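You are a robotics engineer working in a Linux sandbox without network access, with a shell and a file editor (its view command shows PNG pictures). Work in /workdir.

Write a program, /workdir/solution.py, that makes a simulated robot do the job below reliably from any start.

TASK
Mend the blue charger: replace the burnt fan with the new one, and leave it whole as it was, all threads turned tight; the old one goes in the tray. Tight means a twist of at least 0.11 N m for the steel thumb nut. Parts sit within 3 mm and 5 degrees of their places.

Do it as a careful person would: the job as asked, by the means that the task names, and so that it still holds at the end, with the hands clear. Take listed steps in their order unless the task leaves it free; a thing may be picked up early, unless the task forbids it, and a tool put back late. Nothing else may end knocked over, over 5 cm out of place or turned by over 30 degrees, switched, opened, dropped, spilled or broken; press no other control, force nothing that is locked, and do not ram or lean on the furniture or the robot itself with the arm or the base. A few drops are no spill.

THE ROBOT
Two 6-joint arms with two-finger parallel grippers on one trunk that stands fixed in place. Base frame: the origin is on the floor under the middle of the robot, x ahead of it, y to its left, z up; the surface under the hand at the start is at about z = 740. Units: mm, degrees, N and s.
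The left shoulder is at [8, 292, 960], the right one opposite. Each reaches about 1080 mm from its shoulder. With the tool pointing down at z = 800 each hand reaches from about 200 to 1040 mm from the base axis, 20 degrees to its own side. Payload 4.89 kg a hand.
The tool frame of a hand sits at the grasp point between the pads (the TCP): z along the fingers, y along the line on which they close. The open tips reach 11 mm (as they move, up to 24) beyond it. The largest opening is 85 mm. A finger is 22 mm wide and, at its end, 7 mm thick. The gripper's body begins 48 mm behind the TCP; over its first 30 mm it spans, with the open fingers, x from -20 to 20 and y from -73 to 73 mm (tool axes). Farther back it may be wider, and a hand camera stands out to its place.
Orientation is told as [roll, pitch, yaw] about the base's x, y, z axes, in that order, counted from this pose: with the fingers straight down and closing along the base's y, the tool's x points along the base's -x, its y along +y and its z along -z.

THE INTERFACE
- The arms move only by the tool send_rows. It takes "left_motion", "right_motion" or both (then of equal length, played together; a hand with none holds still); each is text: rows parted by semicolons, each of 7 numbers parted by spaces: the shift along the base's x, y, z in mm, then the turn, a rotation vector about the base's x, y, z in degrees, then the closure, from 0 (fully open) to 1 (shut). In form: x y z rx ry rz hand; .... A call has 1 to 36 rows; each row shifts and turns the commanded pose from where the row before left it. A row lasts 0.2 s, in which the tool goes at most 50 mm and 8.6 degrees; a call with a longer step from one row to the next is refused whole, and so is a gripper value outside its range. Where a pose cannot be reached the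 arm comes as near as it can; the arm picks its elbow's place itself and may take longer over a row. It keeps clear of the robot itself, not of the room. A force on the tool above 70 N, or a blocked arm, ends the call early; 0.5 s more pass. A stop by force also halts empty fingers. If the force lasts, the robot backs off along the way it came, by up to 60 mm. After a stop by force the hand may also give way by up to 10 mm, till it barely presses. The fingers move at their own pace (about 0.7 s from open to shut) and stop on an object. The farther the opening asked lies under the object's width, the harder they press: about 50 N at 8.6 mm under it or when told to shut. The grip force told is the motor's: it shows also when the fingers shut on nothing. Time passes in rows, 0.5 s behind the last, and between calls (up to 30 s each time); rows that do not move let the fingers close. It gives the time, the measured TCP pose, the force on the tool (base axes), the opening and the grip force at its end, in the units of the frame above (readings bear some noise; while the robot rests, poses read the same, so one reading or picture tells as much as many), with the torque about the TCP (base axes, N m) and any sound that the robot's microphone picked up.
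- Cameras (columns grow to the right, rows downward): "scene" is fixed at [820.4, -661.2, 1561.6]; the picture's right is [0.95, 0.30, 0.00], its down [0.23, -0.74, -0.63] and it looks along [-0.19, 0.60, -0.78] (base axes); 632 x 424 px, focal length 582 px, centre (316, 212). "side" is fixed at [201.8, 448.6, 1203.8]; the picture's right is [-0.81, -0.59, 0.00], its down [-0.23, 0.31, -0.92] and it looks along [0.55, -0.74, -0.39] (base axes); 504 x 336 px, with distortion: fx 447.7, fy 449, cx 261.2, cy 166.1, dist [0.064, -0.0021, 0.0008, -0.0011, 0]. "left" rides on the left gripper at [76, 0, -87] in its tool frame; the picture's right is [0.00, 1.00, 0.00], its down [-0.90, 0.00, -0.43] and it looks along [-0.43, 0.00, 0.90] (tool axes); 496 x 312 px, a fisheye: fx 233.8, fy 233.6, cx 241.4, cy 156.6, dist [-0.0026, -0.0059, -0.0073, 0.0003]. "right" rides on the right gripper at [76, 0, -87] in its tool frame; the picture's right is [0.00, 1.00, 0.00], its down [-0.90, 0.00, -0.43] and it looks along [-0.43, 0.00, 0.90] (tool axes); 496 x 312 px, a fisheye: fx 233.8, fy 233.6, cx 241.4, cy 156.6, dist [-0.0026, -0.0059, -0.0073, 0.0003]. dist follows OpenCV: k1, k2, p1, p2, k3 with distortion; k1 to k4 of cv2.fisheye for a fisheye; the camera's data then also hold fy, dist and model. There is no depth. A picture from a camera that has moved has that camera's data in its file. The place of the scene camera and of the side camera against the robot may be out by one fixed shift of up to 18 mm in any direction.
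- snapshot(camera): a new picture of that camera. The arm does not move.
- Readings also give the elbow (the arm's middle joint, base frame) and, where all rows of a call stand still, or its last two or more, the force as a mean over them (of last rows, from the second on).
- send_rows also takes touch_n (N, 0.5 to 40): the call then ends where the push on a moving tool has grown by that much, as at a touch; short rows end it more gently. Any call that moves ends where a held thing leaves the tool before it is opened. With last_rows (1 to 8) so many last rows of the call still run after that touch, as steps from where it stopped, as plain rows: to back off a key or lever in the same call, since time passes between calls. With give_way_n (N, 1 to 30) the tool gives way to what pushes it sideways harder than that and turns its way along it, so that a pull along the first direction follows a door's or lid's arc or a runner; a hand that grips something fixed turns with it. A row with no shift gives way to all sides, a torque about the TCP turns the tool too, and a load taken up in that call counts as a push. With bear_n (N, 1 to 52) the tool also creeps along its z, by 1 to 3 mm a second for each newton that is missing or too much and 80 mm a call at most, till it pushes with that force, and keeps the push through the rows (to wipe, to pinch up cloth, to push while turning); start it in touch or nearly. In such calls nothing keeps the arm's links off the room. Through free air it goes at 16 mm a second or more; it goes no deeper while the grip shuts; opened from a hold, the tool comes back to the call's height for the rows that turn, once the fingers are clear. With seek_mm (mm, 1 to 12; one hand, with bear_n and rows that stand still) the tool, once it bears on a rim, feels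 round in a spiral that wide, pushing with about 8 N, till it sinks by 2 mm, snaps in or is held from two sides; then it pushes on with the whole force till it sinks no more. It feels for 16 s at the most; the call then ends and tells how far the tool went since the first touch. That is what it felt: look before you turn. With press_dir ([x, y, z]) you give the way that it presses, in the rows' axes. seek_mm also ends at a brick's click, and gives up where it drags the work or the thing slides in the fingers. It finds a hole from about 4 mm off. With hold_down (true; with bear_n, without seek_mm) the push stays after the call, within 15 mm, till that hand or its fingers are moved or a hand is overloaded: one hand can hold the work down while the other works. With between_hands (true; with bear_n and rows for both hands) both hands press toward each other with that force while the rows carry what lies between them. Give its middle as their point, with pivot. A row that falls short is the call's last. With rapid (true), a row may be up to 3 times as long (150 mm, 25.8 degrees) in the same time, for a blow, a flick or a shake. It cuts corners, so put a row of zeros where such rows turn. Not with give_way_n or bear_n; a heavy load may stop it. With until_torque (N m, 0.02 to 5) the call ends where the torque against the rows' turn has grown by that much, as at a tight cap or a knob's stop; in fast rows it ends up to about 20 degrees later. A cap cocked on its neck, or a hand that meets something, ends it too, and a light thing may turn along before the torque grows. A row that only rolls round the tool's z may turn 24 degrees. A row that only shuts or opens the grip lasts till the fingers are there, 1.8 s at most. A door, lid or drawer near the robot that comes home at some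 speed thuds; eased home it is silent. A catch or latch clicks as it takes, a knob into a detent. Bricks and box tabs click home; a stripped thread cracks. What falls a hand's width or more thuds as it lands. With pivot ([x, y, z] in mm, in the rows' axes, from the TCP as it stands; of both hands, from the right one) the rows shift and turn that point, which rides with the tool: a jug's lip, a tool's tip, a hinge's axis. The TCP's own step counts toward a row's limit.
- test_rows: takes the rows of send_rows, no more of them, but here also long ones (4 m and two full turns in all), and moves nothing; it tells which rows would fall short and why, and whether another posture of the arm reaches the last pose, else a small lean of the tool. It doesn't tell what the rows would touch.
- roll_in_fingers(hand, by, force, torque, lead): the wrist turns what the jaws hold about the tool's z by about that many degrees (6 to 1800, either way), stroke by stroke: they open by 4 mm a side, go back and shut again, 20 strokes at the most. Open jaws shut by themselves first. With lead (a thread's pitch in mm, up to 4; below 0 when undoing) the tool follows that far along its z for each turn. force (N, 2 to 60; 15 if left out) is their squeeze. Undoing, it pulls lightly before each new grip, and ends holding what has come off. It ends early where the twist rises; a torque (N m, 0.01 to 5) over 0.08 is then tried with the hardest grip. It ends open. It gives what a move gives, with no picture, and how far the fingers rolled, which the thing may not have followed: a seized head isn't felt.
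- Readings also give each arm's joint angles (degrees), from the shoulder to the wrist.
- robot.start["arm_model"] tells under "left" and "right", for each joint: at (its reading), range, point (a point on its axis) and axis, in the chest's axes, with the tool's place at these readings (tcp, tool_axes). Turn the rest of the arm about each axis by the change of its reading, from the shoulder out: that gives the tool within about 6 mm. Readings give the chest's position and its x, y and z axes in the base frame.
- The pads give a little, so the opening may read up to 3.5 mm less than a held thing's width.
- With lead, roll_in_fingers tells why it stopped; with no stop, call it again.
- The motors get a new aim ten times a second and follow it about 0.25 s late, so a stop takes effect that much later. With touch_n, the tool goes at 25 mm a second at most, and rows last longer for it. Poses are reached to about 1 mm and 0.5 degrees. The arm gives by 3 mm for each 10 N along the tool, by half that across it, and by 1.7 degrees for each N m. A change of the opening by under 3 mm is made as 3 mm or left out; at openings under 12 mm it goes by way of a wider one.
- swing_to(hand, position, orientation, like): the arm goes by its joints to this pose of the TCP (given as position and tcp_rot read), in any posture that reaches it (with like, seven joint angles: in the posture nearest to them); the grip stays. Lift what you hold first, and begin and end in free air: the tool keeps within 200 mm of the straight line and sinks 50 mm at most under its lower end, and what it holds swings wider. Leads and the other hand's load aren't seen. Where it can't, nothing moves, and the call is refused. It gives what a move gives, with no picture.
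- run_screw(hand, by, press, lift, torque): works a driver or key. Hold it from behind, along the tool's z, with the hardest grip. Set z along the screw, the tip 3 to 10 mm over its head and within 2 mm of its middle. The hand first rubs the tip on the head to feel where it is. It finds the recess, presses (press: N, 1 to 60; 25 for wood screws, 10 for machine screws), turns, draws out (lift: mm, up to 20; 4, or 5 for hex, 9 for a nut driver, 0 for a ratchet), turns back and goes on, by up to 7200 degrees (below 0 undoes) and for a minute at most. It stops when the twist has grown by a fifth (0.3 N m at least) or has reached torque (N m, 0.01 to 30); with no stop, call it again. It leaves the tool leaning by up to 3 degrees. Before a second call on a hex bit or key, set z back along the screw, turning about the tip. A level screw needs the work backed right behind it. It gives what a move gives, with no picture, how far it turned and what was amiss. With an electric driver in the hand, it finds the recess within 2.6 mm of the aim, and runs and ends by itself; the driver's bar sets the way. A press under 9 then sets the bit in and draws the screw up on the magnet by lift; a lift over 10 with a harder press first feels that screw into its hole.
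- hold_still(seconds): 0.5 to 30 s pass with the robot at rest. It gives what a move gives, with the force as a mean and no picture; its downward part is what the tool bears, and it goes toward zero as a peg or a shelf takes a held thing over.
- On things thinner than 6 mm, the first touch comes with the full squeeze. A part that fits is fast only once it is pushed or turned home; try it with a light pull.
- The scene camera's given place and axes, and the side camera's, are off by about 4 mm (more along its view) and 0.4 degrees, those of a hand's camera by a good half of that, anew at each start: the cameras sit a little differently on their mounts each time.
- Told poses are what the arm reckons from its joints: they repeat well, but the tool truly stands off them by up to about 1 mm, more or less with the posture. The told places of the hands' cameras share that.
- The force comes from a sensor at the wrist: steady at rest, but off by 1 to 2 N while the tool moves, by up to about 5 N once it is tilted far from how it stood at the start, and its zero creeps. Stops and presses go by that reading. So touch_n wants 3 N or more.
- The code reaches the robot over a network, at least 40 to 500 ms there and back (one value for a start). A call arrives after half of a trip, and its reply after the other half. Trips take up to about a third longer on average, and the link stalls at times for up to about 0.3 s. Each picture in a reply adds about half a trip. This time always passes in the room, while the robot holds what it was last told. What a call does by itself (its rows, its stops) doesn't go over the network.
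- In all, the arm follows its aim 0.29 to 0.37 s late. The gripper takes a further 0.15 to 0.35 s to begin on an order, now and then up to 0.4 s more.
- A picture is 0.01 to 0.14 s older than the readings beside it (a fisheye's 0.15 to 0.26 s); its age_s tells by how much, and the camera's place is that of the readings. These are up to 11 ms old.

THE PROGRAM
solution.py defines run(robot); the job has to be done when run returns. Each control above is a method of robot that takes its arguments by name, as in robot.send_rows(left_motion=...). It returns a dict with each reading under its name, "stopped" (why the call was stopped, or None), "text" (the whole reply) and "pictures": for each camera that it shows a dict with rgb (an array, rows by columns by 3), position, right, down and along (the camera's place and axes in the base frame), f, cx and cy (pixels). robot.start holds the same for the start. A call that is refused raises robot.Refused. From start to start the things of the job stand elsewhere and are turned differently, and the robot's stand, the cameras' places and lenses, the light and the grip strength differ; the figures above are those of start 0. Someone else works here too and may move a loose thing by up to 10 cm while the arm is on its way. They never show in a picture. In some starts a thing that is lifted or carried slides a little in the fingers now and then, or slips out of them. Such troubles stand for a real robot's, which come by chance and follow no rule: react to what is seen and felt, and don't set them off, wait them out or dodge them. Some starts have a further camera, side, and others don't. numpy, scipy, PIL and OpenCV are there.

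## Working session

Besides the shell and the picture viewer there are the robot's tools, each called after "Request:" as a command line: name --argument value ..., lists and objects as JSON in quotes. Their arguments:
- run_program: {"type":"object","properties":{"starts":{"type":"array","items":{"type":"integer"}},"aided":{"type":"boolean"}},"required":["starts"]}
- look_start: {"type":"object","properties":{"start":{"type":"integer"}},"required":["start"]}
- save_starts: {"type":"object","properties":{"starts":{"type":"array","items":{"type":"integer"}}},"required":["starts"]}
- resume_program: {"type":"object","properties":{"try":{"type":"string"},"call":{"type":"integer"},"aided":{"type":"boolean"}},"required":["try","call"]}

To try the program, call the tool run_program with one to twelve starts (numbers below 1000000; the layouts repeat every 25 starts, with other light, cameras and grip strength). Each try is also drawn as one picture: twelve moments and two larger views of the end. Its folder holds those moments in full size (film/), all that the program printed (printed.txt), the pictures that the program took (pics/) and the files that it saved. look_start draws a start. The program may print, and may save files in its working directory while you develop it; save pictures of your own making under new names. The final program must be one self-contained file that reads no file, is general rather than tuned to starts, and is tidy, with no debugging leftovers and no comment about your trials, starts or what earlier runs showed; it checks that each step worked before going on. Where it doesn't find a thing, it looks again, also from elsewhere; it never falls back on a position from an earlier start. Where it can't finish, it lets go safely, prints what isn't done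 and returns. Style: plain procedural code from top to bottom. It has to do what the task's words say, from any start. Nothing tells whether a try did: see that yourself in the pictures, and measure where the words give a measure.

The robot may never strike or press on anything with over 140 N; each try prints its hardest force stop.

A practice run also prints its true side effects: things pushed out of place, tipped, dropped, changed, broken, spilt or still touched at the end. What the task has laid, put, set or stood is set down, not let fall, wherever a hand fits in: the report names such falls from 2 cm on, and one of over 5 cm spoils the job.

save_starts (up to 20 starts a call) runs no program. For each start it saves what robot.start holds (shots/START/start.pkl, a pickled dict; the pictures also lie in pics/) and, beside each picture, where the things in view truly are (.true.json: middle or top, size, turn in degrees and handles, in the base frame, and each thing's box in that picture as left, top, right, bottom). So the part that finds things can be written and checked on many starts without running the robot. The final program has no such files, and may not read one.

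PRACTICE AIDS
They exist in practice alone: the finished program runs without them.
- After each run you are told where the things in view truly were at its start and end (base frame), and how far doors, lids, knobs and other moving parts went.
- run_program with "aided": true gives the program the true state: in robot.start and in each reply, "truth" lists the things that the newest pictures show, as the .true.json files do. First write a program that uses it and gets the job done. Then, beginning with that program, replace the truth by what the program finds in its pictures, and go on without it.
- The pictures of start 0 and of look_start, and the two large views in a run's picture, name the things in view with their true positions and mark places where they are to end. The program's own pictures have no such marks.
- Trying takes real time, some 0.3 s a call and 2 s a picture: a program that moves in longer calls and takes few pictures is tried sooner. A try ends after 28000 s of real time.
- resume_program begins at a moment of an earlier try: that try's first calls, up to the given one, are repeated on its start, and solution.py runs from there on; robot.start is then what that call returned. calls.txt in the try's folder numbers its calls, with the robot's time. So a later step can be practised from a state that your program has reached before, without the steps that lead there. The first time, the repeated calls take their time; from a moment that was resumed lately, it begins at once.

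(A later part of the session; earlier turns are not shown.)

```bash
cd /workdir/dev; cat p3_vision.py
```

```text
# ---------------------------------------------------------------- cameras

def mounted(picture, mount):
    """The camera of a picture, put right by the mount's error (shift, turn; camera axes)."""
    axes = Rotation.from_matrix(np.array([picture['right'], picture['down'], picture['along']]).T).as_matrix()
    return {'pose': (np.array(picture['position']) + axes @ mount[:3], axes @ turn(mount[3:])),
            'focal': np.array([picture['f'], picture.get('fy', picture['f'])]),
            'centre': np.array([picture['cx'], picture['cy']]),
            'fisheye': picture.get('model') == 'fisheye',
            'dist': np.array(picture.get('dist', np.zeros(5)), float)}


def make_view(picture, tool, width, mount):
    """A picture with its camera, the hand's pose and the channels that edges are sought in."""
    view = mounted(picture, mount)
    rgb = picture['rgb'].astype(np.float32)
    smooth = cv2.GaussianBlur(rgb, (0, 0), 0.6)
    grey = smooth.mean(2)
    view.update(picture=picture, tool=tool, width=width, rgb=rgb, soft=cv2.GaussianBlur(rgb, (0, 0), 1.1), boxes=[],
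                channels=np.dstack([grey, smooth[..., 2] - smooth[..., 0]]))
    return view


def look(robot):
    picture = robot.snapshot(camera='right')['pictures']['right']
    hand = state['hand']
    view = make_view(picture, (hand[0], hand[1] @ TOOL_DOWN), state['width'], state['mount'])
    if state['held']:
        low, high = BOXES[kind(state['held'])]
        view['boxes'].append((compose(hand, state['grip']), np.subtract(low, (4, 1, 5)), np.add(high, (4, 1, 1))))
    return view


def project(view, points):
    q = local(view['pose'], points)
    k = view['dist']
    if view['fisheye']:
        r = np.hypot(q[..., 0], q[..., 1]) + 1e-9
        t = np.arctan2(r, q[..., 2])
        s = t * t
        scale = np.where(t < 1.4, t * (1 + s * (k[0] + s * (k[1] + s * (k[2] + s * k[3])))), 9.0) / r
        uv = q[..., :2] * scale[..., None]
    else:
        uv = q[..., :2] / np.maximum(q[..., 2:], 1.0)
        u, v = uv[..., 0], uv[..., 1]
        s = np.minimum(u * u + v * v, 3.0)
        radial = 1 + s * (k[0] + s * (k[1] + s * k[4]))
        uv = np.stack([u * radial + 2 * k[2] * u * v + k[3] * (s + 2 * u * u),
                       v * radial + k[2] * (s + 2 * v * v) + 2 * k[3] * u * v], -1)
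    return uv * view['focal'] + view['centre']


def sight_lines(view, pixels):
    """The directions in which the hand's fisheye sees these pixels."""
    flat = (pixels - view['centre']) / view['focal']
    bent = angle = np.linalg.norm(flat, axis=1, keepdims=True) + 1e-9
    for _ in range(4):
        angle = bent / np.polyval(np.r_[view['dist'][3::-1], 1], angle ** 2)
    return np.hstack([flat / bent * np.sin(angle), np.cos(angle)]) @ view['pose'][1].T


def sample(image, uv):
    uv = uv.astype(np.float32)
    return cv2.remap(image, uv[..., 0], uv[..., 1], cv2.INTER_CUBIC, borderMode=cv2.BORDER_REPLICATE)


def behind_box(view, points, pose, low, high):
    """Which points a box (corners low and high in the frame of pose) hides from the camera."""
    eye = local(pose, view['pose'][0])
    ray = local(pose, points) - eye
    ray = np.where(np.abs(ray) < 1e-9, 1e-9, ray)
    a, b = (np.array(low) - eye) / ray, (np.array(high) - eye) / ray
    enter, leave = np.minimum(a, b).max(-1), np.maximum(a, b).min(-1)
    return (enter < leave) & (enter < 1) & (leave > 0)


def visible(view, points, boxes=()):
    """Which points lie in the picture, with neither the gripper nor one of the boxes before them."""
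    uv = project(view, points)
    rows, cols = view['rgb'].shape[:2]
    seen = (uv[..., 0] > 4) & (uv[..., 0] < cols - 5) & (uv[..., 1] > 4) & (uv[..., 1] < rows - 5)
    seen &= np.linalg.norm((uv - view['centre']) / view['focal'], axis=-1) < 1.0
    gap, tip = view['width'] / 2 - 0.5, tip_reach(view['width']) + 2
    hand = [((-13, gap, -50), (13, gap + 12, tip)), ((-21, gap + 3, -70), (21, 82, tip - 30))]
    hand += [((a[0], -b[1], a[2]), (b[0], -a[1], b[2])) for a, b in hand] + [((-21, -82, -90), (21, 82, -47))]
    for box in [(view['tool'], low, high) for low, high in hand] + view['boxes'] + list(boxes):
        seen &= ~behind_box(view, points, *box)
    return seen


def plane_grid(pose, half, step):
    """Points of a square patch of a pose's xy plane; x runs along the columns, y along the rows."""
    ticks = np.arange(-half, half + step / 2, step)
    x, y = np.meshgrid(ticks, ticks)
    return place(pose, np.stack([x, y, np.zeros_like(x)], -1))


# ---------------------------------------------------------------- edge models
# A row of a model is one point of an edge: place (3), normal in the part's plane (2), how the
# picture changes along that normal, and when the edge counts.

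BRIGHTER, DARKER, LESS_BLUE, BLUER, ANY_CHANGE = range(5)
ALWAYS, WALL_HIDDEN, WALL_SHOWN = range(3)


def ring(x, y, z, radius, change, when=ALWAYS, count=None):
    a = np.linspace(0, 2 * math.pi, count or max(14, int(3.5 * radius)), endpoint=False) + 0.1
    return np.array([[x + radius * c, y + radius * s, z, c, s, change, when] for c, s in zip(np.cos(a), np.sin(a))])


def frame(x0, x1, y0, y1, z, change, when=ALWAYS, corner=3.0):
    rows = []
    for x in np.arange(x0 + corner, x1 - corner + 0.01, 2.0):
        rows += [[x, y0, z, 0, -1, change, when], [x, y1, z, 0, 1, change, when]]
    for y in np.arange(y0 + corner, y1 - corner + 0.01, 2.0):
        rows += [[x0, y, z, -1, 0, change, when], [x1, y, z, 1, 0, change, when]]
    return np.array(rows)


def corner_holes(z, signs=((1, 1), (-1, -1), (1, -1), (-1, 1))):
    return np.vstack([ring(25 * x, 25 * y, z, 2.05, BRIGHTER, count=20) for x, y in signs])


def grille(z):
    """The bars and rings of the guard, lighter than what lies behind them."""
    rows = np.vstack([ring(0, 0, z, r + 1.15 * side, DARKER if side > 0 else BRIGHTER) for r in (11, 17, 23) for side in (-1, 1)])
    rows = rows[np.abs(rows[:, :2]).min(1) > 2.5]
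    bars = []
    for along in (-26, -20, -14, -8, 8, 14, 20, 26):
        for side in (-1, 1):
            bars += [[along, 1.15 * side, z, 0, side, DARKER, ALWAYS], [1.15 * side, along, z, side, 0, DARKER, ALWAYS]]
    return np.vstack([rows, bars])


def square(z, change):
    return frame(-30, 30, -30, 30, z, change, WALL_HIDDEN, 5)


FREE_CORNERS = ((1, -1), (-1, 1))
CASE = frame(-87.7, 87.7, -54.0, 54.0, -4, LESS_BLUE, WALL_HIDDEN, 7)
LABEL = frame(-81.3, -40.6, -18.3, 18.3, -0.4, BLUER)
HUB = ring(0, 0, 23.6, 11.25, LESS_BLUE)
BORE = ring(0, 0, 14, 2.25, BRIGHTER, count=20)
HELD_MODELS = {
    'cover': corner_holes(18.5),
    'guard': corner_holes(8.5),
    'filter': corner_holes(10),
    'new fan': np.vstack([corner_holes(25), HUB]),
    'old fan': corner_holes(25),
    'nut': BORE,
}
LOOSE_MODELS = {
    'charger': np.vstack([CASE, LABEL]),
    'tray': np.vstack([frame(-52, 52, -60, 60, 24, BLUER, WALL_HIDDEN, 8), frame(-52, 52, -60, 60, 0, BLUER, WALL_SHOWN, 8)]),
    'cover': np.vstack([HELD_MODELS['cover'], square(18, ANY_CHANGE)]),
    'guard': np.vstack([HELD_MODELS['guard'], square(8, ANY_CHANGE)]),
    'filter': np.vstack([HELD_MODELS['filter'], square(10, ANY_CHANGE)]),
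    'new fan': np.vstack([HELD_MODELS['new fan'], square(25, BRIGHTER)]),
    'old fan': np.vstack([HELD_MODELS['old fan'], square(25, ANY_CHANGE)]),
    'nut': np.vstack([BORE, ring(0, 0, 14, 7.8, ANY_CHANGE, WALL_HIDDEN)]),
}
STACK_MODELS = {
    None: ring(0, 0, 0.2, 26.7, BLUER),
    'old fan': corner_holes(25, FREE_CORNERS),
    'new fan': np.vstack([corner_holes(25, FREE_CORNERS), HUB]),
    'filter': corner_holes(35, FREE_CORNERS),
    'guard': np.vstack([corner_holes(43.5, FREE_CORNERS), grille(43.3)]),
}
STACK_MODELS['cover'] = STACK_MODELS['guard']
PLATE_FACE = np.vstack([corner_holes(0), frame(-30, 30, -30, 30, 0, ANY_CHANGE, corner=5)[::2],
                        ring(0, 0, 0, 26.7, ANY_CHANGE, count=40)])
NUT_SIDE = np.vstack([frame(-1, 7, -7.9, 7.9, 8, LESS_BLUE, corner=1), frame(-7, -1, -4, 4, 8, LESS_BLUE, corner=1)])
# The ways in which a nut stands on the mat: its edges, the yaws to try, and its pose in the model's frame.
NUT_STANCES = (
    (np.vstack([BORE, ring(0, 0, 14, 7.8, LESS_BLUE, WALL_HIDDEN, 60)]), 0, flat_pose(0, 0, 0, 0)),
    (np.vstack([BORE, ring(0, 0, 8, 7.8, LESS_BLUE, WALL_HIDDEN, 60)]), 0, pitched(flat_pose(0, 0, 14, 0), 180)),
    (NUT_SIDE[(NUT_SIDE[:, 0] != -1) | (np.abs(NUT_SIDE[:, 1]) > 5)], range(-180, 180, 6), pitched(flat_pose(-7, 0, 8, 0), 90)),
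)


def in_sight(view, model, pose, boxes=()):
    """The rows of a model whose edges can be seen at this pose."""
    points = place(pose, model[:, :3])
    normals = model[:, 3:5] @ pose[1][:, :2].T
    facing = np.sum((view['pose'][0] - points) * normals, 1)
    use = visible(view, points + 1.5 * normals, boxes) & visible(view, points - 1.5 * normals, boxes)
    return model[use & np.choose(model[:, 6].astype(int), [True, facing < 0, facing > 0])]


def changes(kinds, step):
    """Steps in the picture's channels, each read as the kind of change that its edge should show."""
    grey, blue = step[..., 0], step[..., 1]
    return np.choose(kinds.astype(int), [grey, -grey, -blue, blue, np.hypot(grey, blue)])


def best_match(views, model, pose, ranges, boxes=()):
    """Try a grid of poses round this one: ranges gives the shifts along its axes and the turns about them.

    Gives the pose at which the model's edges show best in the views, and how well, up to 1."""
    grid = np.stack(np.meshgrid(*ranges), -1).reshape(-1, 6).astype(float)
    turns, scores = turn(grid[:, 3:]), []
    for view in views:
        rows = in_sight(view, model, pose, boxes)
        if len(rows) < 12:
            continue
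        sides = []
        for side in (-1.2, 1.2):
            points = rows[:, :3] + side * np.pad(rows[:, 3:5], ((0, 0), (0, 1)))
            points = np.einsum('gij,pj->gpi', turns, points) + grid[:, None, :3]
            sides.append(sample(view['channels'], project(view, place(pose, points))))
        level = (sides[0][..., 0] + sides[1][..., 0]) / 2 + 10
        scores.append(np.tanh(changes(rows[:, 5], sides[1] - sides[0]) / (0.25 * level)).mean(1))
    if not scores:
        return pose, 0.0
    scores = np.mean(scores, 0)
    best = (scores - 0.002 * np.linalg.norm(grid / np.maximum(1, np.abs(grid).max(0) / 12), axis=1)).argmax()
    return compose(pose, (grid[best, :3], turns[best])), float(scores[best])


def match_edges(view, model, pose, reach, boxes=()):
    """Seek each model point's edge in the picture, within reach pixels along its normal.

    Gives the rows of the model that are in sight, their pixels, the normals there and the edges' strengths."""
    model = in_sight(view, model, pose, boxes)
    points, normals = place(pose, model[:, :3]), model[:, 3:5] @ pose[1][:, :2].T
    if not len(model):
        return model, np.zeros((0, 2)), np.zeros((0, 2)), np.zeros(0)
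    uv = project(view, points)
    across = (project(view, points + 0.2 * np.cross(pose[1][:, 2], normals)) - uv)[:, ::-1] * [1, -1]
    across *= np.sign(np.sum(across * (project(view, points + 0.2 * normals) - uv), 1))[:, None]
    across /= np.linalg.norm(across, axis=1, keepdims=True) + 1e-12
    steps = np.arange(-reach - 0.75, reach + 0.76, 0.25)
    profile = sample(view['channels'], uv[:, None] + steps[None, :, None] * across[:, None])
    response, steps = changes(model[:, 5:6], profile[:, 4:] - profile[:, :-4]), steps[2:-2]
    peak = (response[:, 1:-1] >= response[:, :-2]) & (response[:, 1:-1] >= response[:, 2:])
    score = np.where(peak, response[:, 1:-1] * (1 - 0.4 * (steps[1:-1] / reach) ** 2), 0)
    best, rows = score.argmax(1) + 1, np.arange(len(model))
    before, top, after = (response[rows, best + k] for k in (-1, 0, 1))
    shift = steps[best] + 0.25 * np.clip(0.5 * (after - before) / (2 * top - before - after + 1e-6), -1, 1)
    return model, uv + shift[:, None] * across, across, np.where(score.max(1) > 0, top, 0)


def misses(view, pose, matches):
    """How far, in pixels, the model's points lie from the edges matched to them."""
    model, pixels, across, _ = matches
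    return np.sum((project(view, place(pose, model[:, :3])) - pixels) * across, 1)


def fit_edges(view, model, pose, spread, boxes=(), reaches=(3, 2, 2)):
    """Fit a pose to the picture. spread tells how far it may be off along and about its own axes.

    Gives the pose and the share of the points in sight that found their edge."""
    def changed(by):
        return compose(pose, (by[:3], turn(by[3:])))

    spread = np.maximum(np.array(spread, float), 1e-3)
    change = np.zeros(6)
    for reach in reaches:
        matches = match_edges(view, model, changed(change), reach, boxes)
        if len(matches[0]) < 12:
            return pose, 0.0
        trust = np.clip(matches[3] / 8, 0, 1) ** 2
        for width in (reach, 0.6 * reach, 0.45 * reach):
            miss = misses(view, changed(change), matches)
            slopes = np.column_stack([(misses(view, changed(change + 0.01 * e), matches) - miss) / 0.01 for e in np.eye(6)])
            weight = trust * np.clip(1 - (miss / (1.5 * width)) ** 2, 0, 1) ** 2 / 0.4 ** 2
            normal = slopes.T @ (weight[:, None] * slopes) + np.diag(spread ** -2)
            change -= np.linalg.solve(normal, slopes.T @ (weight * miss) + change / spread ** 2)
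    good = (np.abs(misses(view, changed(change), matches)) < 0.8) & (matches[3] > 2)
    return changed(change), float(good.mean())
```

```bash
cd /workdir/dev; cat p4_find.py
```

```text
# ---------------------------------------------------------------- colours
# How a thing looks from above: its colour, the height above its frame at which that shows, the yaws to try.

LOOKS = {
    'charger': ('blue', 0, range(0, 180, 5)),
    'tray': ('yellow', 13, range(0, 180, 5)),
    'new fan': ('black', 20, range(0, 90, 6)),
    'old fan': ('brown', 20, range(0, 90, 6)),
    'nut': ('pale', 11, [0]),
}


def tones(rgb):
    """Lightness, coolness and greenness, on a scale where the light's colour only adds a constant."""
    red, green, blue = np.moveaxis(np.log(np.maximum(rgb, 0) + 4), -1, 0)
    return np.stack([green, blue - red, green - (red + blue) / 2], -1)


def ramp(value, low, high):
    return np.clip((value - low) / (high - low), 0, 1)


def colours(view, points):
    """How much each point of a grid looks like each colour, judged against the mat's."""
    light, cool, green = np.moveaxis(tones(sample(view['soft'], project(view, points))) - state['mat'], -1, 0)
    lit = ramp(light, -1.5, -1.1)
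    hub = ramp(cool, 0.9, 1.2) * ramp(green, 0.02, 0.1)
    return {'mat': ramp(light, -0.9, -0.6) * ramp(np.hypot(cool, 2 * green), 0.26, 0.16),
            'blue': ramp(cool, 0.55, 0.8) * ramp(light, -2.0, -1.6),
            'yellow': ramp(cool, -0.4, -0.7) * ramp(green, 0.15, 0.3),
            'black': np.maximum(1 - lit, hub),
            'brown': ramp(light, -0.5, -0.9) * ramp(cool, 0.4, 0.2),
            'pale': lit * ramp(cool, 0.04, 0.24) * ramp(cool, 0.9, 0.7)}


def area_grid(z):
    return plane_grid(flat_pose(*AREA_MIDDLE, z, 0), AREA_HALF, CELL)


def learn_mat(views):
    """The mat's colour is the commonest one in the middle of the work area."""
    points = plane_grid(flat_pose(*AREA_MIDDLE, MAT_Z, 0), 170, 4)
    seen = np.vstack([tones(sample(view['soft'], project(view, points)))[visible(view, points)] for view in views])
    seen = seen[(seen[:, 0] > math.log(45)) & (seen[:, 1] > -1) & (seen[:, 1] < 0.3)]
    if len(seen) < 200:
        raise Failed('the mat is not to be seen')
    tone = np.median(seen, 0)
    for width in (0.2, 0.12, 0.08):
        tone = np.median(seen[np.abs(seen[:, 1] - tone[1]) < width], 0)
    state['mat'] = tone


def map_mat(views):
    """Note where the mat is bare, where things can stand on it, and the foot of the board behind it."""
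    points = area_grid(MAT_Z)
    like = np.max([colours(view, points)['mat'] * visible(view, points) for view in views], 0)
    patches = cv2.morphologyEx((like > 0.8).astype(np.uint8), cv2.MORPH_OPEN, np.ones((7, 7), np.uint8))
    _, labels, sizes, middles = cv2.connectedComponentsWithStats(patches, connectivity=4)
    off_middle = np.linalg.norm(middles * CELL - AREA_HALF, axis=1)
    bare = (patches > 0) & ((sizes[:, cv2.CC_STAT_AREA] > 1500) & (off_middle < 250))[labels]
    if not bare.any():
        raise Failed('the mat is not to be seen')
    rows = bare.any(1)
    x, y = np.where(bare, points[..., 0], 0).max(1)[rows], points[rows, 0, 1]
    foot = least_squares(lambda line: line[0] + line[1] * y - x, [np.median(x), 0], loss='cauchy', f_scale=6).x
    outline = cv2.convexHull(cv2.findNonZero(bare.astype(np.uint8)))
    area = cv2.dilate(cv2.fillConvexPoly(np.zeros_like(patches), outline, 1), np.ones((25, 25), np.uint8)) > 0
    state.update(bare=bare, foot=foot, area=area & (points[..., 0] < foot[0] + foot[1] * points[..., 1]))


def search(views, name):
    """The place in the views that looks most like this thing standing on the mat: its pose and a score."""
    colour, top, yaws = LOOKS[kind(name)]
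    half, z = np.array(BOXES[kind(name)][1][:2]), MAT_Z - BOXES[kind(name)][0][2]
    points = area_grid(z + top)
    seen = np.array([visible(view, points) for view in views])
    found = [colours(view, points) for view in views]
    like, mat = ((np.sum([each[key] for each in found] * seen, 0) / np.maximum(seen.sum(0), 1)).astype(np.float32)
                 for key in (colour, 'mat'))
    for other, pose in state['things'].items():
        if kind(name) == 'nut' and other not in state['astray'] and other not in ('charger', 'tray'):
            like *= np.abs(local(pose, points)[..., :2]).max(-1) > BOXES[kind(other)][1][0] + 5
    best = None, 0.0
    for yaw in yaws:
        patch = plane_grid(flat_pose(0, 0, 0, -yaw), CELL * math.ceil(np.linalg.norm(half + 16) / CELL), CELL)
        beyond = (np.abs(patch[..., :2]) - half).max(-1)
        inside = ramp(beyond, CELL / 2, -CELL / 2)
        around = ramp(beyond, 16, 16 - CELL) - inside
        inside, around = inside / inside.sum(), around / around.sum()
        stands_out, on_mat = (cv2.filter2D(image, -1, zone, borderType=cv2.BORDER_CONSTANT)
                              for image, zone in ((like, inside - around), (mat, around)))
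        scores = stands_out * (0.3 + 0.7 * on_mat) * state['area']
        cell = np.unravel_index(scores.argmax(), scores.shape)
        if scores[cell] > best[1]:
            best = flat_pose(*points[cell][:2], z, yaw), float(scores[cell])
    return best


# ---------------------------------------------------------------- room for the hand

def stack_boxes(charger):
    """Boxes round what sits on the studs."""
    boxes = [(charger, (-31, -31, 0), (31, 31, SEAT_Z[name] + height(name) - DECK_Z - 1)) for name in state['stack'][-1:]]
    return boxes + [(charger, np.r_[STUDS[nut], 43] - (8, 8, 0), np.r_[STUDS[nut], 56] + (8, 8, 0)) for nut in state['nuts']]


def clearance(hand, opening, spared=None):
    """The least distance from the fingers, the hand, its camera and the wrist to the board and the things."""
    side, tip = opening / 2, tip_reach(opening)
    outline = [(11, side, -tip), (11, side + 8, -tip), (12, side + 12, 5), (15, side + 27, 30), (20, 73, 48), (20, 35, 48)]
    outline = [(a * x, b * y, z) for x, y, z in outline for a in (-1, 0, 1) for b in (-1, 1)]
    outline += [(x, y, 62) for x in (-55, -80, -105) for y in (-28, 0, 28)]
    points = place(hand, outline + [(0, 0, z) for z in (110, 175, HAND_LENGTH)])
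    inward = (state['shoulder'] - points[-1]) * (1, 1, 0)
    points = np.vstack([points, points[-1] + 100 * inward / np.linalg.norm(inward)])
    radii = np.r_[np.zeros(len(outline)), 48, 55, 70, 70]
    foot = state['foot'][0] + state['foot'][1] * points[:, 1]
    gaps = [(points[:, 2] - MAT_Z + BOARD_SLOPE * (foot - points[:, 0])) / math.hypot(1, BOARD_SLOPE)]
    boxes = [(pose, *BOXES[kind(name)]) for name, pose in state['things'].items() if name != spared]
    if 'charger' in state['things'] and spared != 'charger':
        charger = state['things']['charger']
        boxes += stack_boxes(charger) + [(charger, np.r_[stud, 0] - 5, np.r_[stud, 48] + 5) for stud in STUDS.values()]
    for pose, low, high in boxes:
        inside = local(pose, points)
        beyond = np.maximum(low - inside, inside - high)
        gaps.append(np.linalg.norm(np.maximum(beyond, 0), axis=1) + np.minimum(beyond.max(1), 0))
    return float(np.min(gaps - radii))


def merit(hand, opening, spared=None):
    """How well a pose suits the hand: room round it, easy reach, little turning, the wrist off its limits."""
    reached = within_reach(hand)
    wrist, room = wrist_angle(reached), clearance(reached, opening, spared)
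    return (min(room, 25) + 12 * min(room, 0) - 0.3 * max(0, stretch(hand) - ARM_LENGTH)
            - 0.02 * abs(wrist - state['wrist']) - 100 * (abs(wrist) > WRIST_LIMIT + 5))


# ---------------------------------------------------------------- finding things

LOOKOUTS = ((635, -120), (835, -120), (700, -280), (700, 60), (850, -280), (850, 60), (560, -200), (560, 0))
SHIFTS, TWISTS = np.arange(-9, 9.1, 1.5), np.arange(-6, 6.1, 1.5)


def measure(view, name, guess):
    """The pose of a thing that stands near the guessed one, or None if it does not show there."""
    model = LOOSE_MODELS[kind(name)]
    boxes = stack_boxes(guess) if name == 'charger' else []
    ranges = [SHIFTS, SHIFTS, 0, 0, 0, 0 if kind(name) == 'nut' else TWISTS]
    pose, score = best_match([view], model, guess, ranges, boxes)
    if name == 'tray':
        pose, score = max((pose, score), best_match([view], model, turned(guess, 90), ranges), key=lambda match: match[1])
    if name == 'charger' and len(in_sight(view, LABEL, pose, boxes)) > 30:
        if best_match([view], LABEL, pose, [SHIFTS[4:-4], SHIFTS[4:-4], 0, 0, 0, 0], boxes)[1] < 0.55:
            pose, score = best_match([view], model, turned(guess, 180), ranges, boxes)
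    pose, share = fit_edges(view, model, pose, [2, 2, 0, 0, 0, 0 if kind(name) == 'nut' else 2], boxes)
    log('measure', name, pose, score, share)
    return pose if score > 0.68 and share > 0.3 else None


def viewpoint(name, yaw=None):
    """A pose of the hand that puts its camera over a thing."""
    pose = state['things'][name]

    def facing(angle):
        middle, beyond = pose[0], CAMERA_OFFSET - 25
        if name == 'charger':
            middle, beyond = place(pose, [-25 - 15 * math.cos(math.radians(angle - yaw_of(pose))), 0, 0]), CAMERA_OFFSET
        return flat_pose(*(middle + about_z(angle) @ [beyond, 0, 0])[:2], VIEW_Z, angle)

    if yaw is not None:
        return facing(yaw)
    return max((facing(yaw_of(pose) + angle) for angle in range(0, 360, 90)), key=lambda hand: merit(hand, FULLY_OPEN))


def confirm(robot, name, yaw):
    """Look at a thing from above, and follow it up if it stands elsewhere. Gives the last view, or None."""
    for _ in range(4):
        guess = state['things'][name]
        travel(robot, viewpoint(name, yaw))
        view = look(robot)
        pose = measure(view, name, guess)
        if pose is None:
            pose, score = search([view], name)
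            log('search', name, pose, score)
            if score < 0.15:
                return None
        elif apart(pose, guess) < 12 and abs(wrap(yaw_of(pose) - yaw_of(guess))) < 20:
            state['things'][name] = pose
            return view
        state['things'][name] = pose
    return None


def find(robot, name, yaw=None):
    """Find a thing: where it was last seen, else from one lookout after another. Gives a close view of it."""
    view = name in state['things'] and confirm(robot, name, yaw)
    for spot in LOOKOUTS:
        if view:
            break
        travel(robot, flat_pose(*spot, LOOKOUT_Z, 0))
        pose, score = search([look(robot)], name)
        log('lookout', name, pose, score)
        if score > 0.2:
            state['things'][name] = pose
            view = confirm(robot, name, yaw)
    if not view:
        raise Missing('the %s is not to be found' % name)
    return view


def find_fan(robot, name):
    """Find a loose fan, and turn its pose so that x points to the plug that stands out on one side."""
    view = find(robot, name)
    for angle in (180, 90, 180, None):
        sides = [turned(state['things'][name], quarter) for quarter in (0, 90, 180, 270)]
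        contrast = []
        for side in sides:
            plug, left, right = (tones(sample(view['soft'], project(view, plane_grid(
                compose(side, flat_pose(36.5, y, 8, 0)), 1.5, 1)))).mean((0, 1)) * (0.5, 1, 2) for y in (0, 13, -13))
            contrast.append(min(np.linalg.norm(plug - left), np.linalg.norm(plug - right)))
        log('plug', np.array(contrast))
        second, first = np.sort(contrast)[-2:]
        if first > max(0.15, 2.5 * second):
            state['things'][name] = sides[np.argmax(contrast)]
            return
        if angle:
            view = find(robot, name, yaw_of(state['hand']) + angle)
    raise Failed('the plug of the %s is not to be seen' % name)


def fit_stack(view, top):
    """The charger's pose by its label and by this topmost part of its stack, and how well that part shows."""
    charger = state['things']['charger']
    nuts = stack_boxes(charger)[len(state['stack'][-1:]):]
    charger, _ = fit_edges(view, np.vstack([LABEL, STACK_MODELS[top]]), charger, [1.5, 1.5, 0, 0, 0, 1], nuts)
    _, score = best_match([view], STACK_MODELS[top], charger, [[-0.5, 0, 0.5], [-0.5, 0, 0.5], 0, 0, 0, 0], nuts)
    log('stack', top, charger, score)
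    return charger, score


def find_studs(robot, yaw):
    """Find the charger as finely as its studs need it, with the hand at this yaw. Gives the view."""
    view = find(robot, 'charger', yaw)
    charger, score = fit_stack(view, state['stack'][-1] if state['stack'] else None)
    if score < 0.5:
        raise Failed('the top of the charger does not look as it should')
    state['things']['charger'] = charger
    return view


def survey(robot):
    """Get to know the mat, and roughly where the charger, the tray and the new fan stand."""
    views = []
    for spot in LOOKOUTS[:2]:
        travel(robot, flat_pose(*spot, LOOKOUT_Z, 0))
        views.append(look(robot))
    learn_mat(views)
    map_mat(views)
    for name in ('charger', 'tray', 'new fan'):
        pose, score = search(views, name)
        log('survey', name, pose, score)
        if score > 0.3:
            state['things'][name] = pose
        else:
            find(robot, name)


def fit_mount(views, charger):
    """The camera's mounting error and the charger's pose that best explain several views of it.

    The guard may sit a little off, and the arm may stand a little off its told pose in each view."""
    model = np.vstack([LABEL, STACK_MODELS['guard']])
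    matches = []
    for view in views:
        pose, _ = fit_edges(view, LOOSE_MODELS['charger'], charger, [5, 5, 0, 0, 0, 3], stack_boxes(charger), (8, 5, 3))
        pose, _ = fit_edges(view, model, pose, [2, 2, 3, 0.3, 0.3, 1], stack_boxes(pose))
        matches.append(match_edges(view, model, pose, 2, stack_boxes(pose)))
    spread = np.r_[2.5, 2.5, 4, 0.25, 0.25, 0.25, 50, 50, 50, 0.3, 0.3, 0.4, [0.3, 0.3, 0.3, 0.03, 0.03, 0.08] * len(views)]

    def shifted(pose, by):
        return nudged(pose, np.r_[by[:2], 0, 0, 0, by[2]])

    def pixels_off(x):
        case = shifted(charger, x[6:9])
        guard = shifted(case, x[9:12])
        parts = []
        for view, match, off in zip(views, matches, x[12:].reshape(-1, 6)):
            camera = mounted(view['picture'], x[:6])
            miss = np.where(match[0][:, 2] > 20, misses(camera, nudged(guard, off), match), misses(camera, nudged(case, off), match))
            parts.append(miss * np.clip(match[3] / 8, 0, 1))
        return np.concatenate(parts)

    x = least_squares(lambda x: np.r_[np.arcsinh(pixels_off(x) / 0.5), x / spread], np.zeros(len(spread)), max_nfev=12).x
    log('fit', np.abs(x[12:].reshape(-1, 6)).max(0), math.sqrt(np.mean(pixels_off(x) ** 2)))
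    agreed = math.sqrt(np.mean(pixels_off(x) ** 2)) < 0.8 and np.abs(x / spread).max() < 6
    return x[:6], shifted(charger, x[6:9]), agreed


def calibrate(robot):
    """Find how the camera sits on the hand, from pictures of the charger taken with the wrist turned."""
    for _ in range(3):
        find(robot, 'charger')
        charger, views = state['things']['charger'], []
        side = math.copysign(120, state['wrist'])
        for wrist, high in ((side, False), (side, True), (0, True), (0, False), (-side, False), (-side, True)):
            over = with_wrist(flat_pose(*charger[0][:2], 955 if high else 900, 0), wrist)
            go(robot, compose(over, flat_pose(0, 55 if high else -35, 0, 0)))
            views.append(look(robot))
        for _ in range(2):
            mount, charger, agreed = fit_mount(views, charger)
            views = [make_view(view['picture'], view['tool'], view['width'], mount) for view in views]
        log('mount', mount, charger, agreed)
        if agreed:
            state['mount'], state['things']['charger'] = mount, charger
            return
    raise Failed('the pictures of the charger do not agree')
```

```bash
cd /workdir/dev; cat p4b_stray.py; cat harness.py; cat lib.py; cat mkres.py; cat t40.py
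```

```text
# ---------------------------------------------------------------- finding what has fallen or been pushed

def circle_round(robot, spot, radius, z):
    """Pictures of a spot from all sides, taken higher up where the hand needs the room."""
    set_fingers(robot, FULLY_OPEN)
    views = []
    for wrist in math.copysign(1, state['wrist']) * np.arange(157.5, -160, -45):
        hand = compose(with_wrist(flat_pose(*spot[:2], z, 0), wrist), flat_pose(-radius, 0, 0, 0))
        while clearance(within_reach(hand), FULLY_OPEN) < 22:
            hand = raised(hand, 10)
        if stretch(within_reach(hand)) <= ARM_LENGTH:
            (go if views else travel)(robot, hand)
            views.append(look(robot))
    return views


def dark_spots(view):
    """The directions in which a view shows small dark spots."""
    light = cv2.GaussianBlur(np.log(view['rgb'].mean(2) + 30), (0, 0), 0.9)
    rims = [cv2.circle(np.zeros((9, 9), np.uint8), (4, 4), radius, 1) for radius in (3, 4)]
    depth = np.max([cv2.erode(light, rim) for rim in rims], 0) - light
    middles = []
    for row, col in zip(*np.nonzero((depth == cv2.dilate(depth, np.ones((5, 5)))) & (depth > 0.035))):
        patch = cv2.getRectSubPix(light, (7, 7), (float(col), float(row)))
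        weight = np.maximum(0, light[row, col] + 0.7 * depth[row, col] - patch)
        middles.append([col, row] + np.array([weight.sum(0), weight.sum(1)]) @ np.arange(-3, 4) / weight.sum())
    lines = sight_lines(view, np.reshape(middles, (-1, 2)))
    return lines[visible(view, view['pose'][0] + 150 * lines)]


def spots_in_space(a, b):
    """The points over the table at which two views both show a dark spot."""
    lines_a, lines_b = dark_spots(a)[:, None], dark_spots(b)[None]
    base, normal = b['pose'][0] - a['pose'][0], np.cross(lines_a, lines_b)
    size = np.sum(normal ** 2, -1) + 1e-9
    far = np.sum(np.cross(base, lines_b) * normal, -1) / size
    points = a['pose'][0] + far[..., None] * lines_a + normal * (normal @ base / size / 2)[..., None]
    meet = (np.abs(normal @ base) < 1.3 * np.sqrt(size)) & (far > 50) & (far < 400)
    return points[meet & (points[..., 2] > MAT_Z - 4) & (points[..., 2] < STUD_Z + 40)]


def square_faces(a, b):
    """Poses of faces whose corner holes two views may show: three holes, or the upper two of a plate on edge."""
    points = spots_in_space(a, b)
    gaps = np.linalg.norm(points[:, None] - points, axis=-1)
    side, diagonal, high = np.abs(gaps - 50) < 2, np.abs(gaps - 70.7) < 2, np.abs(points[:, 2] - MAT_Z - 55) < 2.5
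    holes = [points[[i, k, j]] for i, j in np.argwhere(np.triu(diagonal)) for k in np.flatnonzero(side[i] & side[j])]
    holes += [(points[i], points[k], points[k] - (0, 0, 50)) for i, k in np.argwhere(np.triu(side) & high & high[:, None])]
    for first, corner, last in holes:
        normal = np.cross(first - corner, last - corner)
        normal *= np.sign(normal @ (a['pose'][0] - corner)) / 50
        yield (first + last) / 2, Rotation.align_vectors([normal, first - corner], [[0, 0, 50], [50, 0, 0]])[0].as_matrix()


def plates_in(views):
    """The poses of the guard and the filter, as far as the views show them, however they lie."""
    def before(face):
        return [view for view in views if local(face, view['pose'][0])[2] > 0.35 * math.dist(face[0], view['pose'][0])]

    faces = [best_match(pair, PLATE_FACE, face, [0] * 6) for pair in zip(views, views[1:] + views[:1])
             for face in square_faces(*pair) if len(before(face)) > 1]
    plates, near, bars = {}, (-0.8, 0, 0.8), grille(0)
    any_bars = np.where(np.arange(7) == 5, ANY_CHANGE, bars)
    for face, score in sorted(faces, key=lambda found: -found[1])[:60]:
        if score < 0.5:
            break
        face, _ = best_match(before(face), PLATE_FACE, face, [near, near, near, 0, 0, 0])
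        flush, deep = (np.mean([abs(best_match([view], bars, face, [0, 0, z, 0, 0, 0])[1]) for view in before(face)] or [0])
                       for z in (0, -7.5))
        if max(flush, deep) > 0.2:
            plates.setdefault('guard', compose(face, flat_pose(0, 0, -8.5, 0)) if flush > deep else pitched(face, 180))
        elif best_match(before(face), any_bars, face, [0] * 6)[1] < 0.3:
            plates.setdefault('filter', compose(face, flat_pose(0, 0, -10, 0)))
    return plates


def nut_in(robot, views, nut):
    """The pose of a nut that the views show, upright or not, from a closer look at it."""
    guess, score = search(views, nut)
    log('nut search', guess, score)
    if score < 0.2:
        return {}
    views, near = circle_round(robot, guess[0], 0, MAT_Z + 88), range(-6, 7)
    found = [(*best_match(views, model, guess, [near, near, 0, 0, 0, yaws]), stance) for model, yaws, stance in NUT_STANCES]
    log('nut stances', *[each for match in found for each in match[:2]])
    pose, score, stance = max(found, key=lambda match: match[1])
    return {nut: compose(pose, stance)} if score > 0.27 else {}


def locate(robot):
    """Find a stray part, round where it was lost or else all over the mat. Of several, gives the highest."""
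    lost = sorted(state['astray'])
    for spot in [state['things'][name][0] for name in lost] + [state['things']['charger'][0], *LOOKOUTS]:
        views = circle_round(robot, spot, *((0, VIEW_Z) if kind(lost[0]) == 'nut' else (90, TRAVEL_Z)))
        if len(views) < 2:
            continue
        found = nut_in(robot, views, lost[0]) if kind(lost[0]) == 'nut' else plates_in(views)
        found = {name: pose for name, pose in found.items() if name in lost}
        log('located', *[each for name, pose in found.items() for each in (name, pose, tilt_of(pose))])
        if found:
            state['things'].update(found)
            return max(found, key=lambda name: place(found[name], corners(name))[:, 2].max())
    raise Missing('the %s is not to be found' % ' or the '.join(lost))

# ---- development harness
import pickle, sys
_n = [0]
_look = look
def look(robot):
    view = _look(robot)
    _n[0] += 1
    pickle.dump(dict(pic=view['picture'], read={k: v for k, v in state['reply'].items() if k not in ('pictures', 'truth', 'arm_model')}, truth=state['reply'].get('truth'),
                     state={k: v for k, v in state.items() if k not in ('reply', 'bare', 'area')}, maps={k: np.packbits(state[k]) for k in ('bare', 'area') if k in state}),
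                open('%03d_%s.pkl' % (_n[0], sys._getframe(1).f_code.co_name), 'wb'))
    return view
def fmt(x):
    if isinstance(x, tuple) and len(x) == 2 and hasattr(x[0], 'shape'): return '(%.1f %.1f %.1f | %.1f)' % (*x[0], yaw_of(x))
    if isinstance(x, float): return '%.2f' % x
    return str(x)
_calls = [0]
_note = note
def note(reply):
    _calls[0] += 1
    if reply.get('sound') or (reply.get('stopped') and 'changed' not in reply['stopped'] and 'torque grew' not in reply['stopped']):
        state['reply'] = reply
        log('!!', reply.get('sound'), (reply.get('stopped') or '')[:200], reply['right_position'], reply['right_force'], reply['right_grip_width'])
    return _note(reply)
def log(*a):
    with open('log.txt', 'a') as f:
        f.write('%4.0fs c%d p%d %s\n' % (state['reply']['clock'], _calls[0] - 1 + _n[0], _n[0], ' '.join(fmt(x) for x in a)))
_print = print
def print(*a):
    log('PRINT', *a); _print(*a)
np.set_printoptions(precision=2, suppress=True, linewidth=200)
import pickle,glob,os
_d=os.path.dirname(os.path.abspath(__file__))
for f in ['p1_head.py','p2_motion.py','p3_vision.py','p4_find.py','p4b_stray.py','p5_job.py']:
    if os.path.exists(_d+'/'+f): exec(compile(open(_d+'/'+f).read(),f,'exec'))
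np.set_printoptions(precision=2,suppress=True,linewidth=200)
def load(f,mount=np.zeros(6)):
    d=pickle.load(open(f,'rb')); r=d['read']
    tool=(np.array(r['right_position']),Rotation.from_euler('xyz',r['right_tcp_rot'],degrees=True).as_matrix()@TOOL_DOWN)
    v=make_view(d['pic'],tool,r['right_grip_width'],mount); v['truth']=d.get('truth'); v['tag']=d.get('tag'); v['extra']=d
    return v
def draw(view,items,sc=3,box=None):
    im=cv2.resize((255*(view['rgb'][...,::-1]/255)**0.75).astype(np.uint8),None,fx=sc,fy=sc,interpolation=cv2.INTER_CUBIC)
    for model,pose,boxes in items:
        m=match_edges(view,model,pose,2,boxes)
        if not len(m[0]): continue
        e=misses(view,pose,m); uv=project(view,place(pose,m[0][:,:3]))
        for u,x,s in zip(uv,e,m[3]):
            cv2.circle(im,tuple(int(round(t)) for t in (u+0.5)*sc-0.5),1,(0,255,0) if abs(x)<0.8 and s>2 else (0,0,255),-1)
    if box: im=im[box[1]*sc:box[3]*sc,box[0]*sc:box[2]*sc]
    return np.ascontiguousarray(im)
def sheet(ims,cols,out='/workdir/v/a.png'):
    ims=list(ims)
    while len(ims)%cols: ims.append(ims[0]*0)
    cv2.imwrite(out,np.vstack([np.hstack(ims[k:k+cols]) for k in range(0,len(ims),cols)]))
LOG=[]
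def fmt(x):
    if isinstance(x,tuple) and len(x)==2 and hasattr(x[0],'shape'): return '(%.1f %.1f %.1f | %.1f)'%(*x[0],yaw_of(x))
    if isinstance(x,float): return '%.2f'%x
    return str(x)
def log(*a): LOG.append(a)
def last(): return ' '.join(fmt(x) for x in LOG[-1])
state.update(astray=set(),done=[],tried=[],held=None,things={},stack=['old fan','filter','guard'],nuts=['nut 1','nut 2'],shoulder=np.array([60.,-420,960]))
def restore(f,mount=None):
    """load a picture saved by the job harness, with the state of that moment"""
    d=pickle.load(open(f,'rb')); state.update(d['state']); state['reply']=d['read']
    for k,m in d['maps'].items(): state[k]=np.unpackbits(m)[:361*361].reshape(361,361).astype(bool)
    v=load(f,state['mount'] if mount is None else mount)
    if state['held']:
        low, high = BOXES[kind(state['held'])]
        v['boxes'].append((compose(state['hand'], state['grip']), np.subtract(low, (4, 1, 5)), np.add(high, (4, 1, 1))))
    return v
def pic(run,start,n): return glob.glob('/workdir/runs/%03d_start%d/%03d_*.pkl'%(run,start,n))[0]
import sys,pickle,base64,glob,subprocess,zlib
# usage: mkres.py body.py run:start:picture ...  -> solution.py that restores the state of the picture resumed at and runs body(robot, key)
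ds={}
for a in sys.argv[2:]:
    r,s,n=map(int,a.split(':'))
    d=pickle.load(open(glob.glob('/workdir/runs/%03d_start%d/%03d_*.pkl'%(r,s,n))[0],'rb'))
    ds[a]=dict(state=d['state'],read=d['read'],maps=d['maps'],at=list(d['pic']['position']))
    calls=[l.split()[0] for l in open('/workdir/runs/%03d_start%d/calls.txt'%(r,s)) if 'snapshot' in l]
    total=len(glob.glob('/workdir/runs/%03d_start%d/[0-9][0-9][0-9]_*.pkl'%(r,s)))
    print(a,'-> try %03d_start%d call'%(r,s),calls[len(calls)-total+n-1])
blob=base64.b64encode(zlib.compress(pickle.dumps(ds))).decode()
open('/tmp/exp.py','w').write('''
import base64, zlib
def run(robot):
    ds = pickle.loads(zlib.decompress(base64.b64decode(%r)))
    key = min(ds, key=lambda k: np.linalg.norm(np.subtract(ds[k]['at'], robot.start['pictures']['right']['position'])))
    d = ds[key]
    state.clear(); state.update(d['state']); state['reply'] = d['read']
    for k, m in d['maps'].items(): state[k] = np.unpackbits(m)[:361*361].reshape(361, 361).astype(bool)
    body(robot, key)
'''%blob+open(sys.argv[1]).read())
subprocess.run(['./mk.sh','/tmp/exp.py'])
from lib import *
import time
for r,s,k in [(23,201,0),(24,206,0),(30,206,0),(30,206,8),(25,211,0),(26,109,0),(27,214,0),(31,203,0)]:
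    V=[restore(pic(r,s,n+k)) for n in range(1,9)]; t=time.time()
    P=plates_in(V); print(r,s,k,'%.1fs'%(time.time()-t),[(n,fmt(p),round(tilt_of(p))) for n,p in P.items()])
    name={201:'guard',206:'filter',109:'guard',214:'guard'}.get(s)
    if name in P:
        state['things'][name]=P[name]; state['astray']={name}; state['stack']=[x for x in state['stack'] if x!=name]
        t=time.time(); W=list(any_grips(name)); W.sort(key=lambda w:-(w[2]+merit(w[0],72,name)))
        for w in W[:2]: print('     ',len(W),fmt(w[0]),'tilt %.0f'%tilt_of(w[0]),'slope %.2f'%w[0][1][2,1],fmt(w[1]),stance(w[1]),'%.1f'%w[2],'room %.1f'%clearance(w[0],72,name),'%.1fs'%(time.time()-t))
for r,s,k in [(31,203,0),(32,212,0)]:
    V=[restore(pic(r,s,n+k)) for n in range(1,9)]; state['astray']={'nut 1'}
    g,sc=search(V,'nut 1'); print(fmt(g),sc)
    V=[restore(pic(r,s,n+8)) for n in range(1,9)]; near=range(-6,7)
    found = [(*best_match(V, model, g, [near, near, 0, 0, 0, yaws]), st) for model, yaws, st in NUT_STANCES]
    print([(fmt(f[0]),round(f[1],2)) for f in found]); p,sc,st=max(found,key=lambda f:f[1]); name='nut 1'
    state['things'][name]=compose(p,st)
    t=time.time(); W=list(any_grips(name)); W.sort(key=lambda w:-(w[2]+merit(w[0],28,name)))
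    for w in W[:4]: print('     ',len(W),fmt(w[0]),'tilt %.0f'%tilt_of(w[0]),fmt(w[1]),stance(w[1]),'%.1f'%w[2],'room %.1f'%clearance(w[0],28,name),'%.1fs'%(time.time()-t),place(w[1],[[0,0,6],[0,0,14]]).ravel())
for d in sorted(glob.glob('/workdir/runs/01[5679]_start*')):
    V=[load(f) for f in sorted(glob.glob(d+'/00[12]_survey.pkl'))]
    state['things']={}; learn_mat(V); map_mat(V); c=restore(glob.glob(d+'/011_*')[0]); T=state['things']; state['things']={}; learn_mat(V); map_mat(V)
    print(d[-3:],state['bare'].sum(),['%.2f %.0f'%(sc,apart(p,T[n])) for n in ('charger','tray','new fan') for p,sc in [search(V,n)]],end=' ')
```

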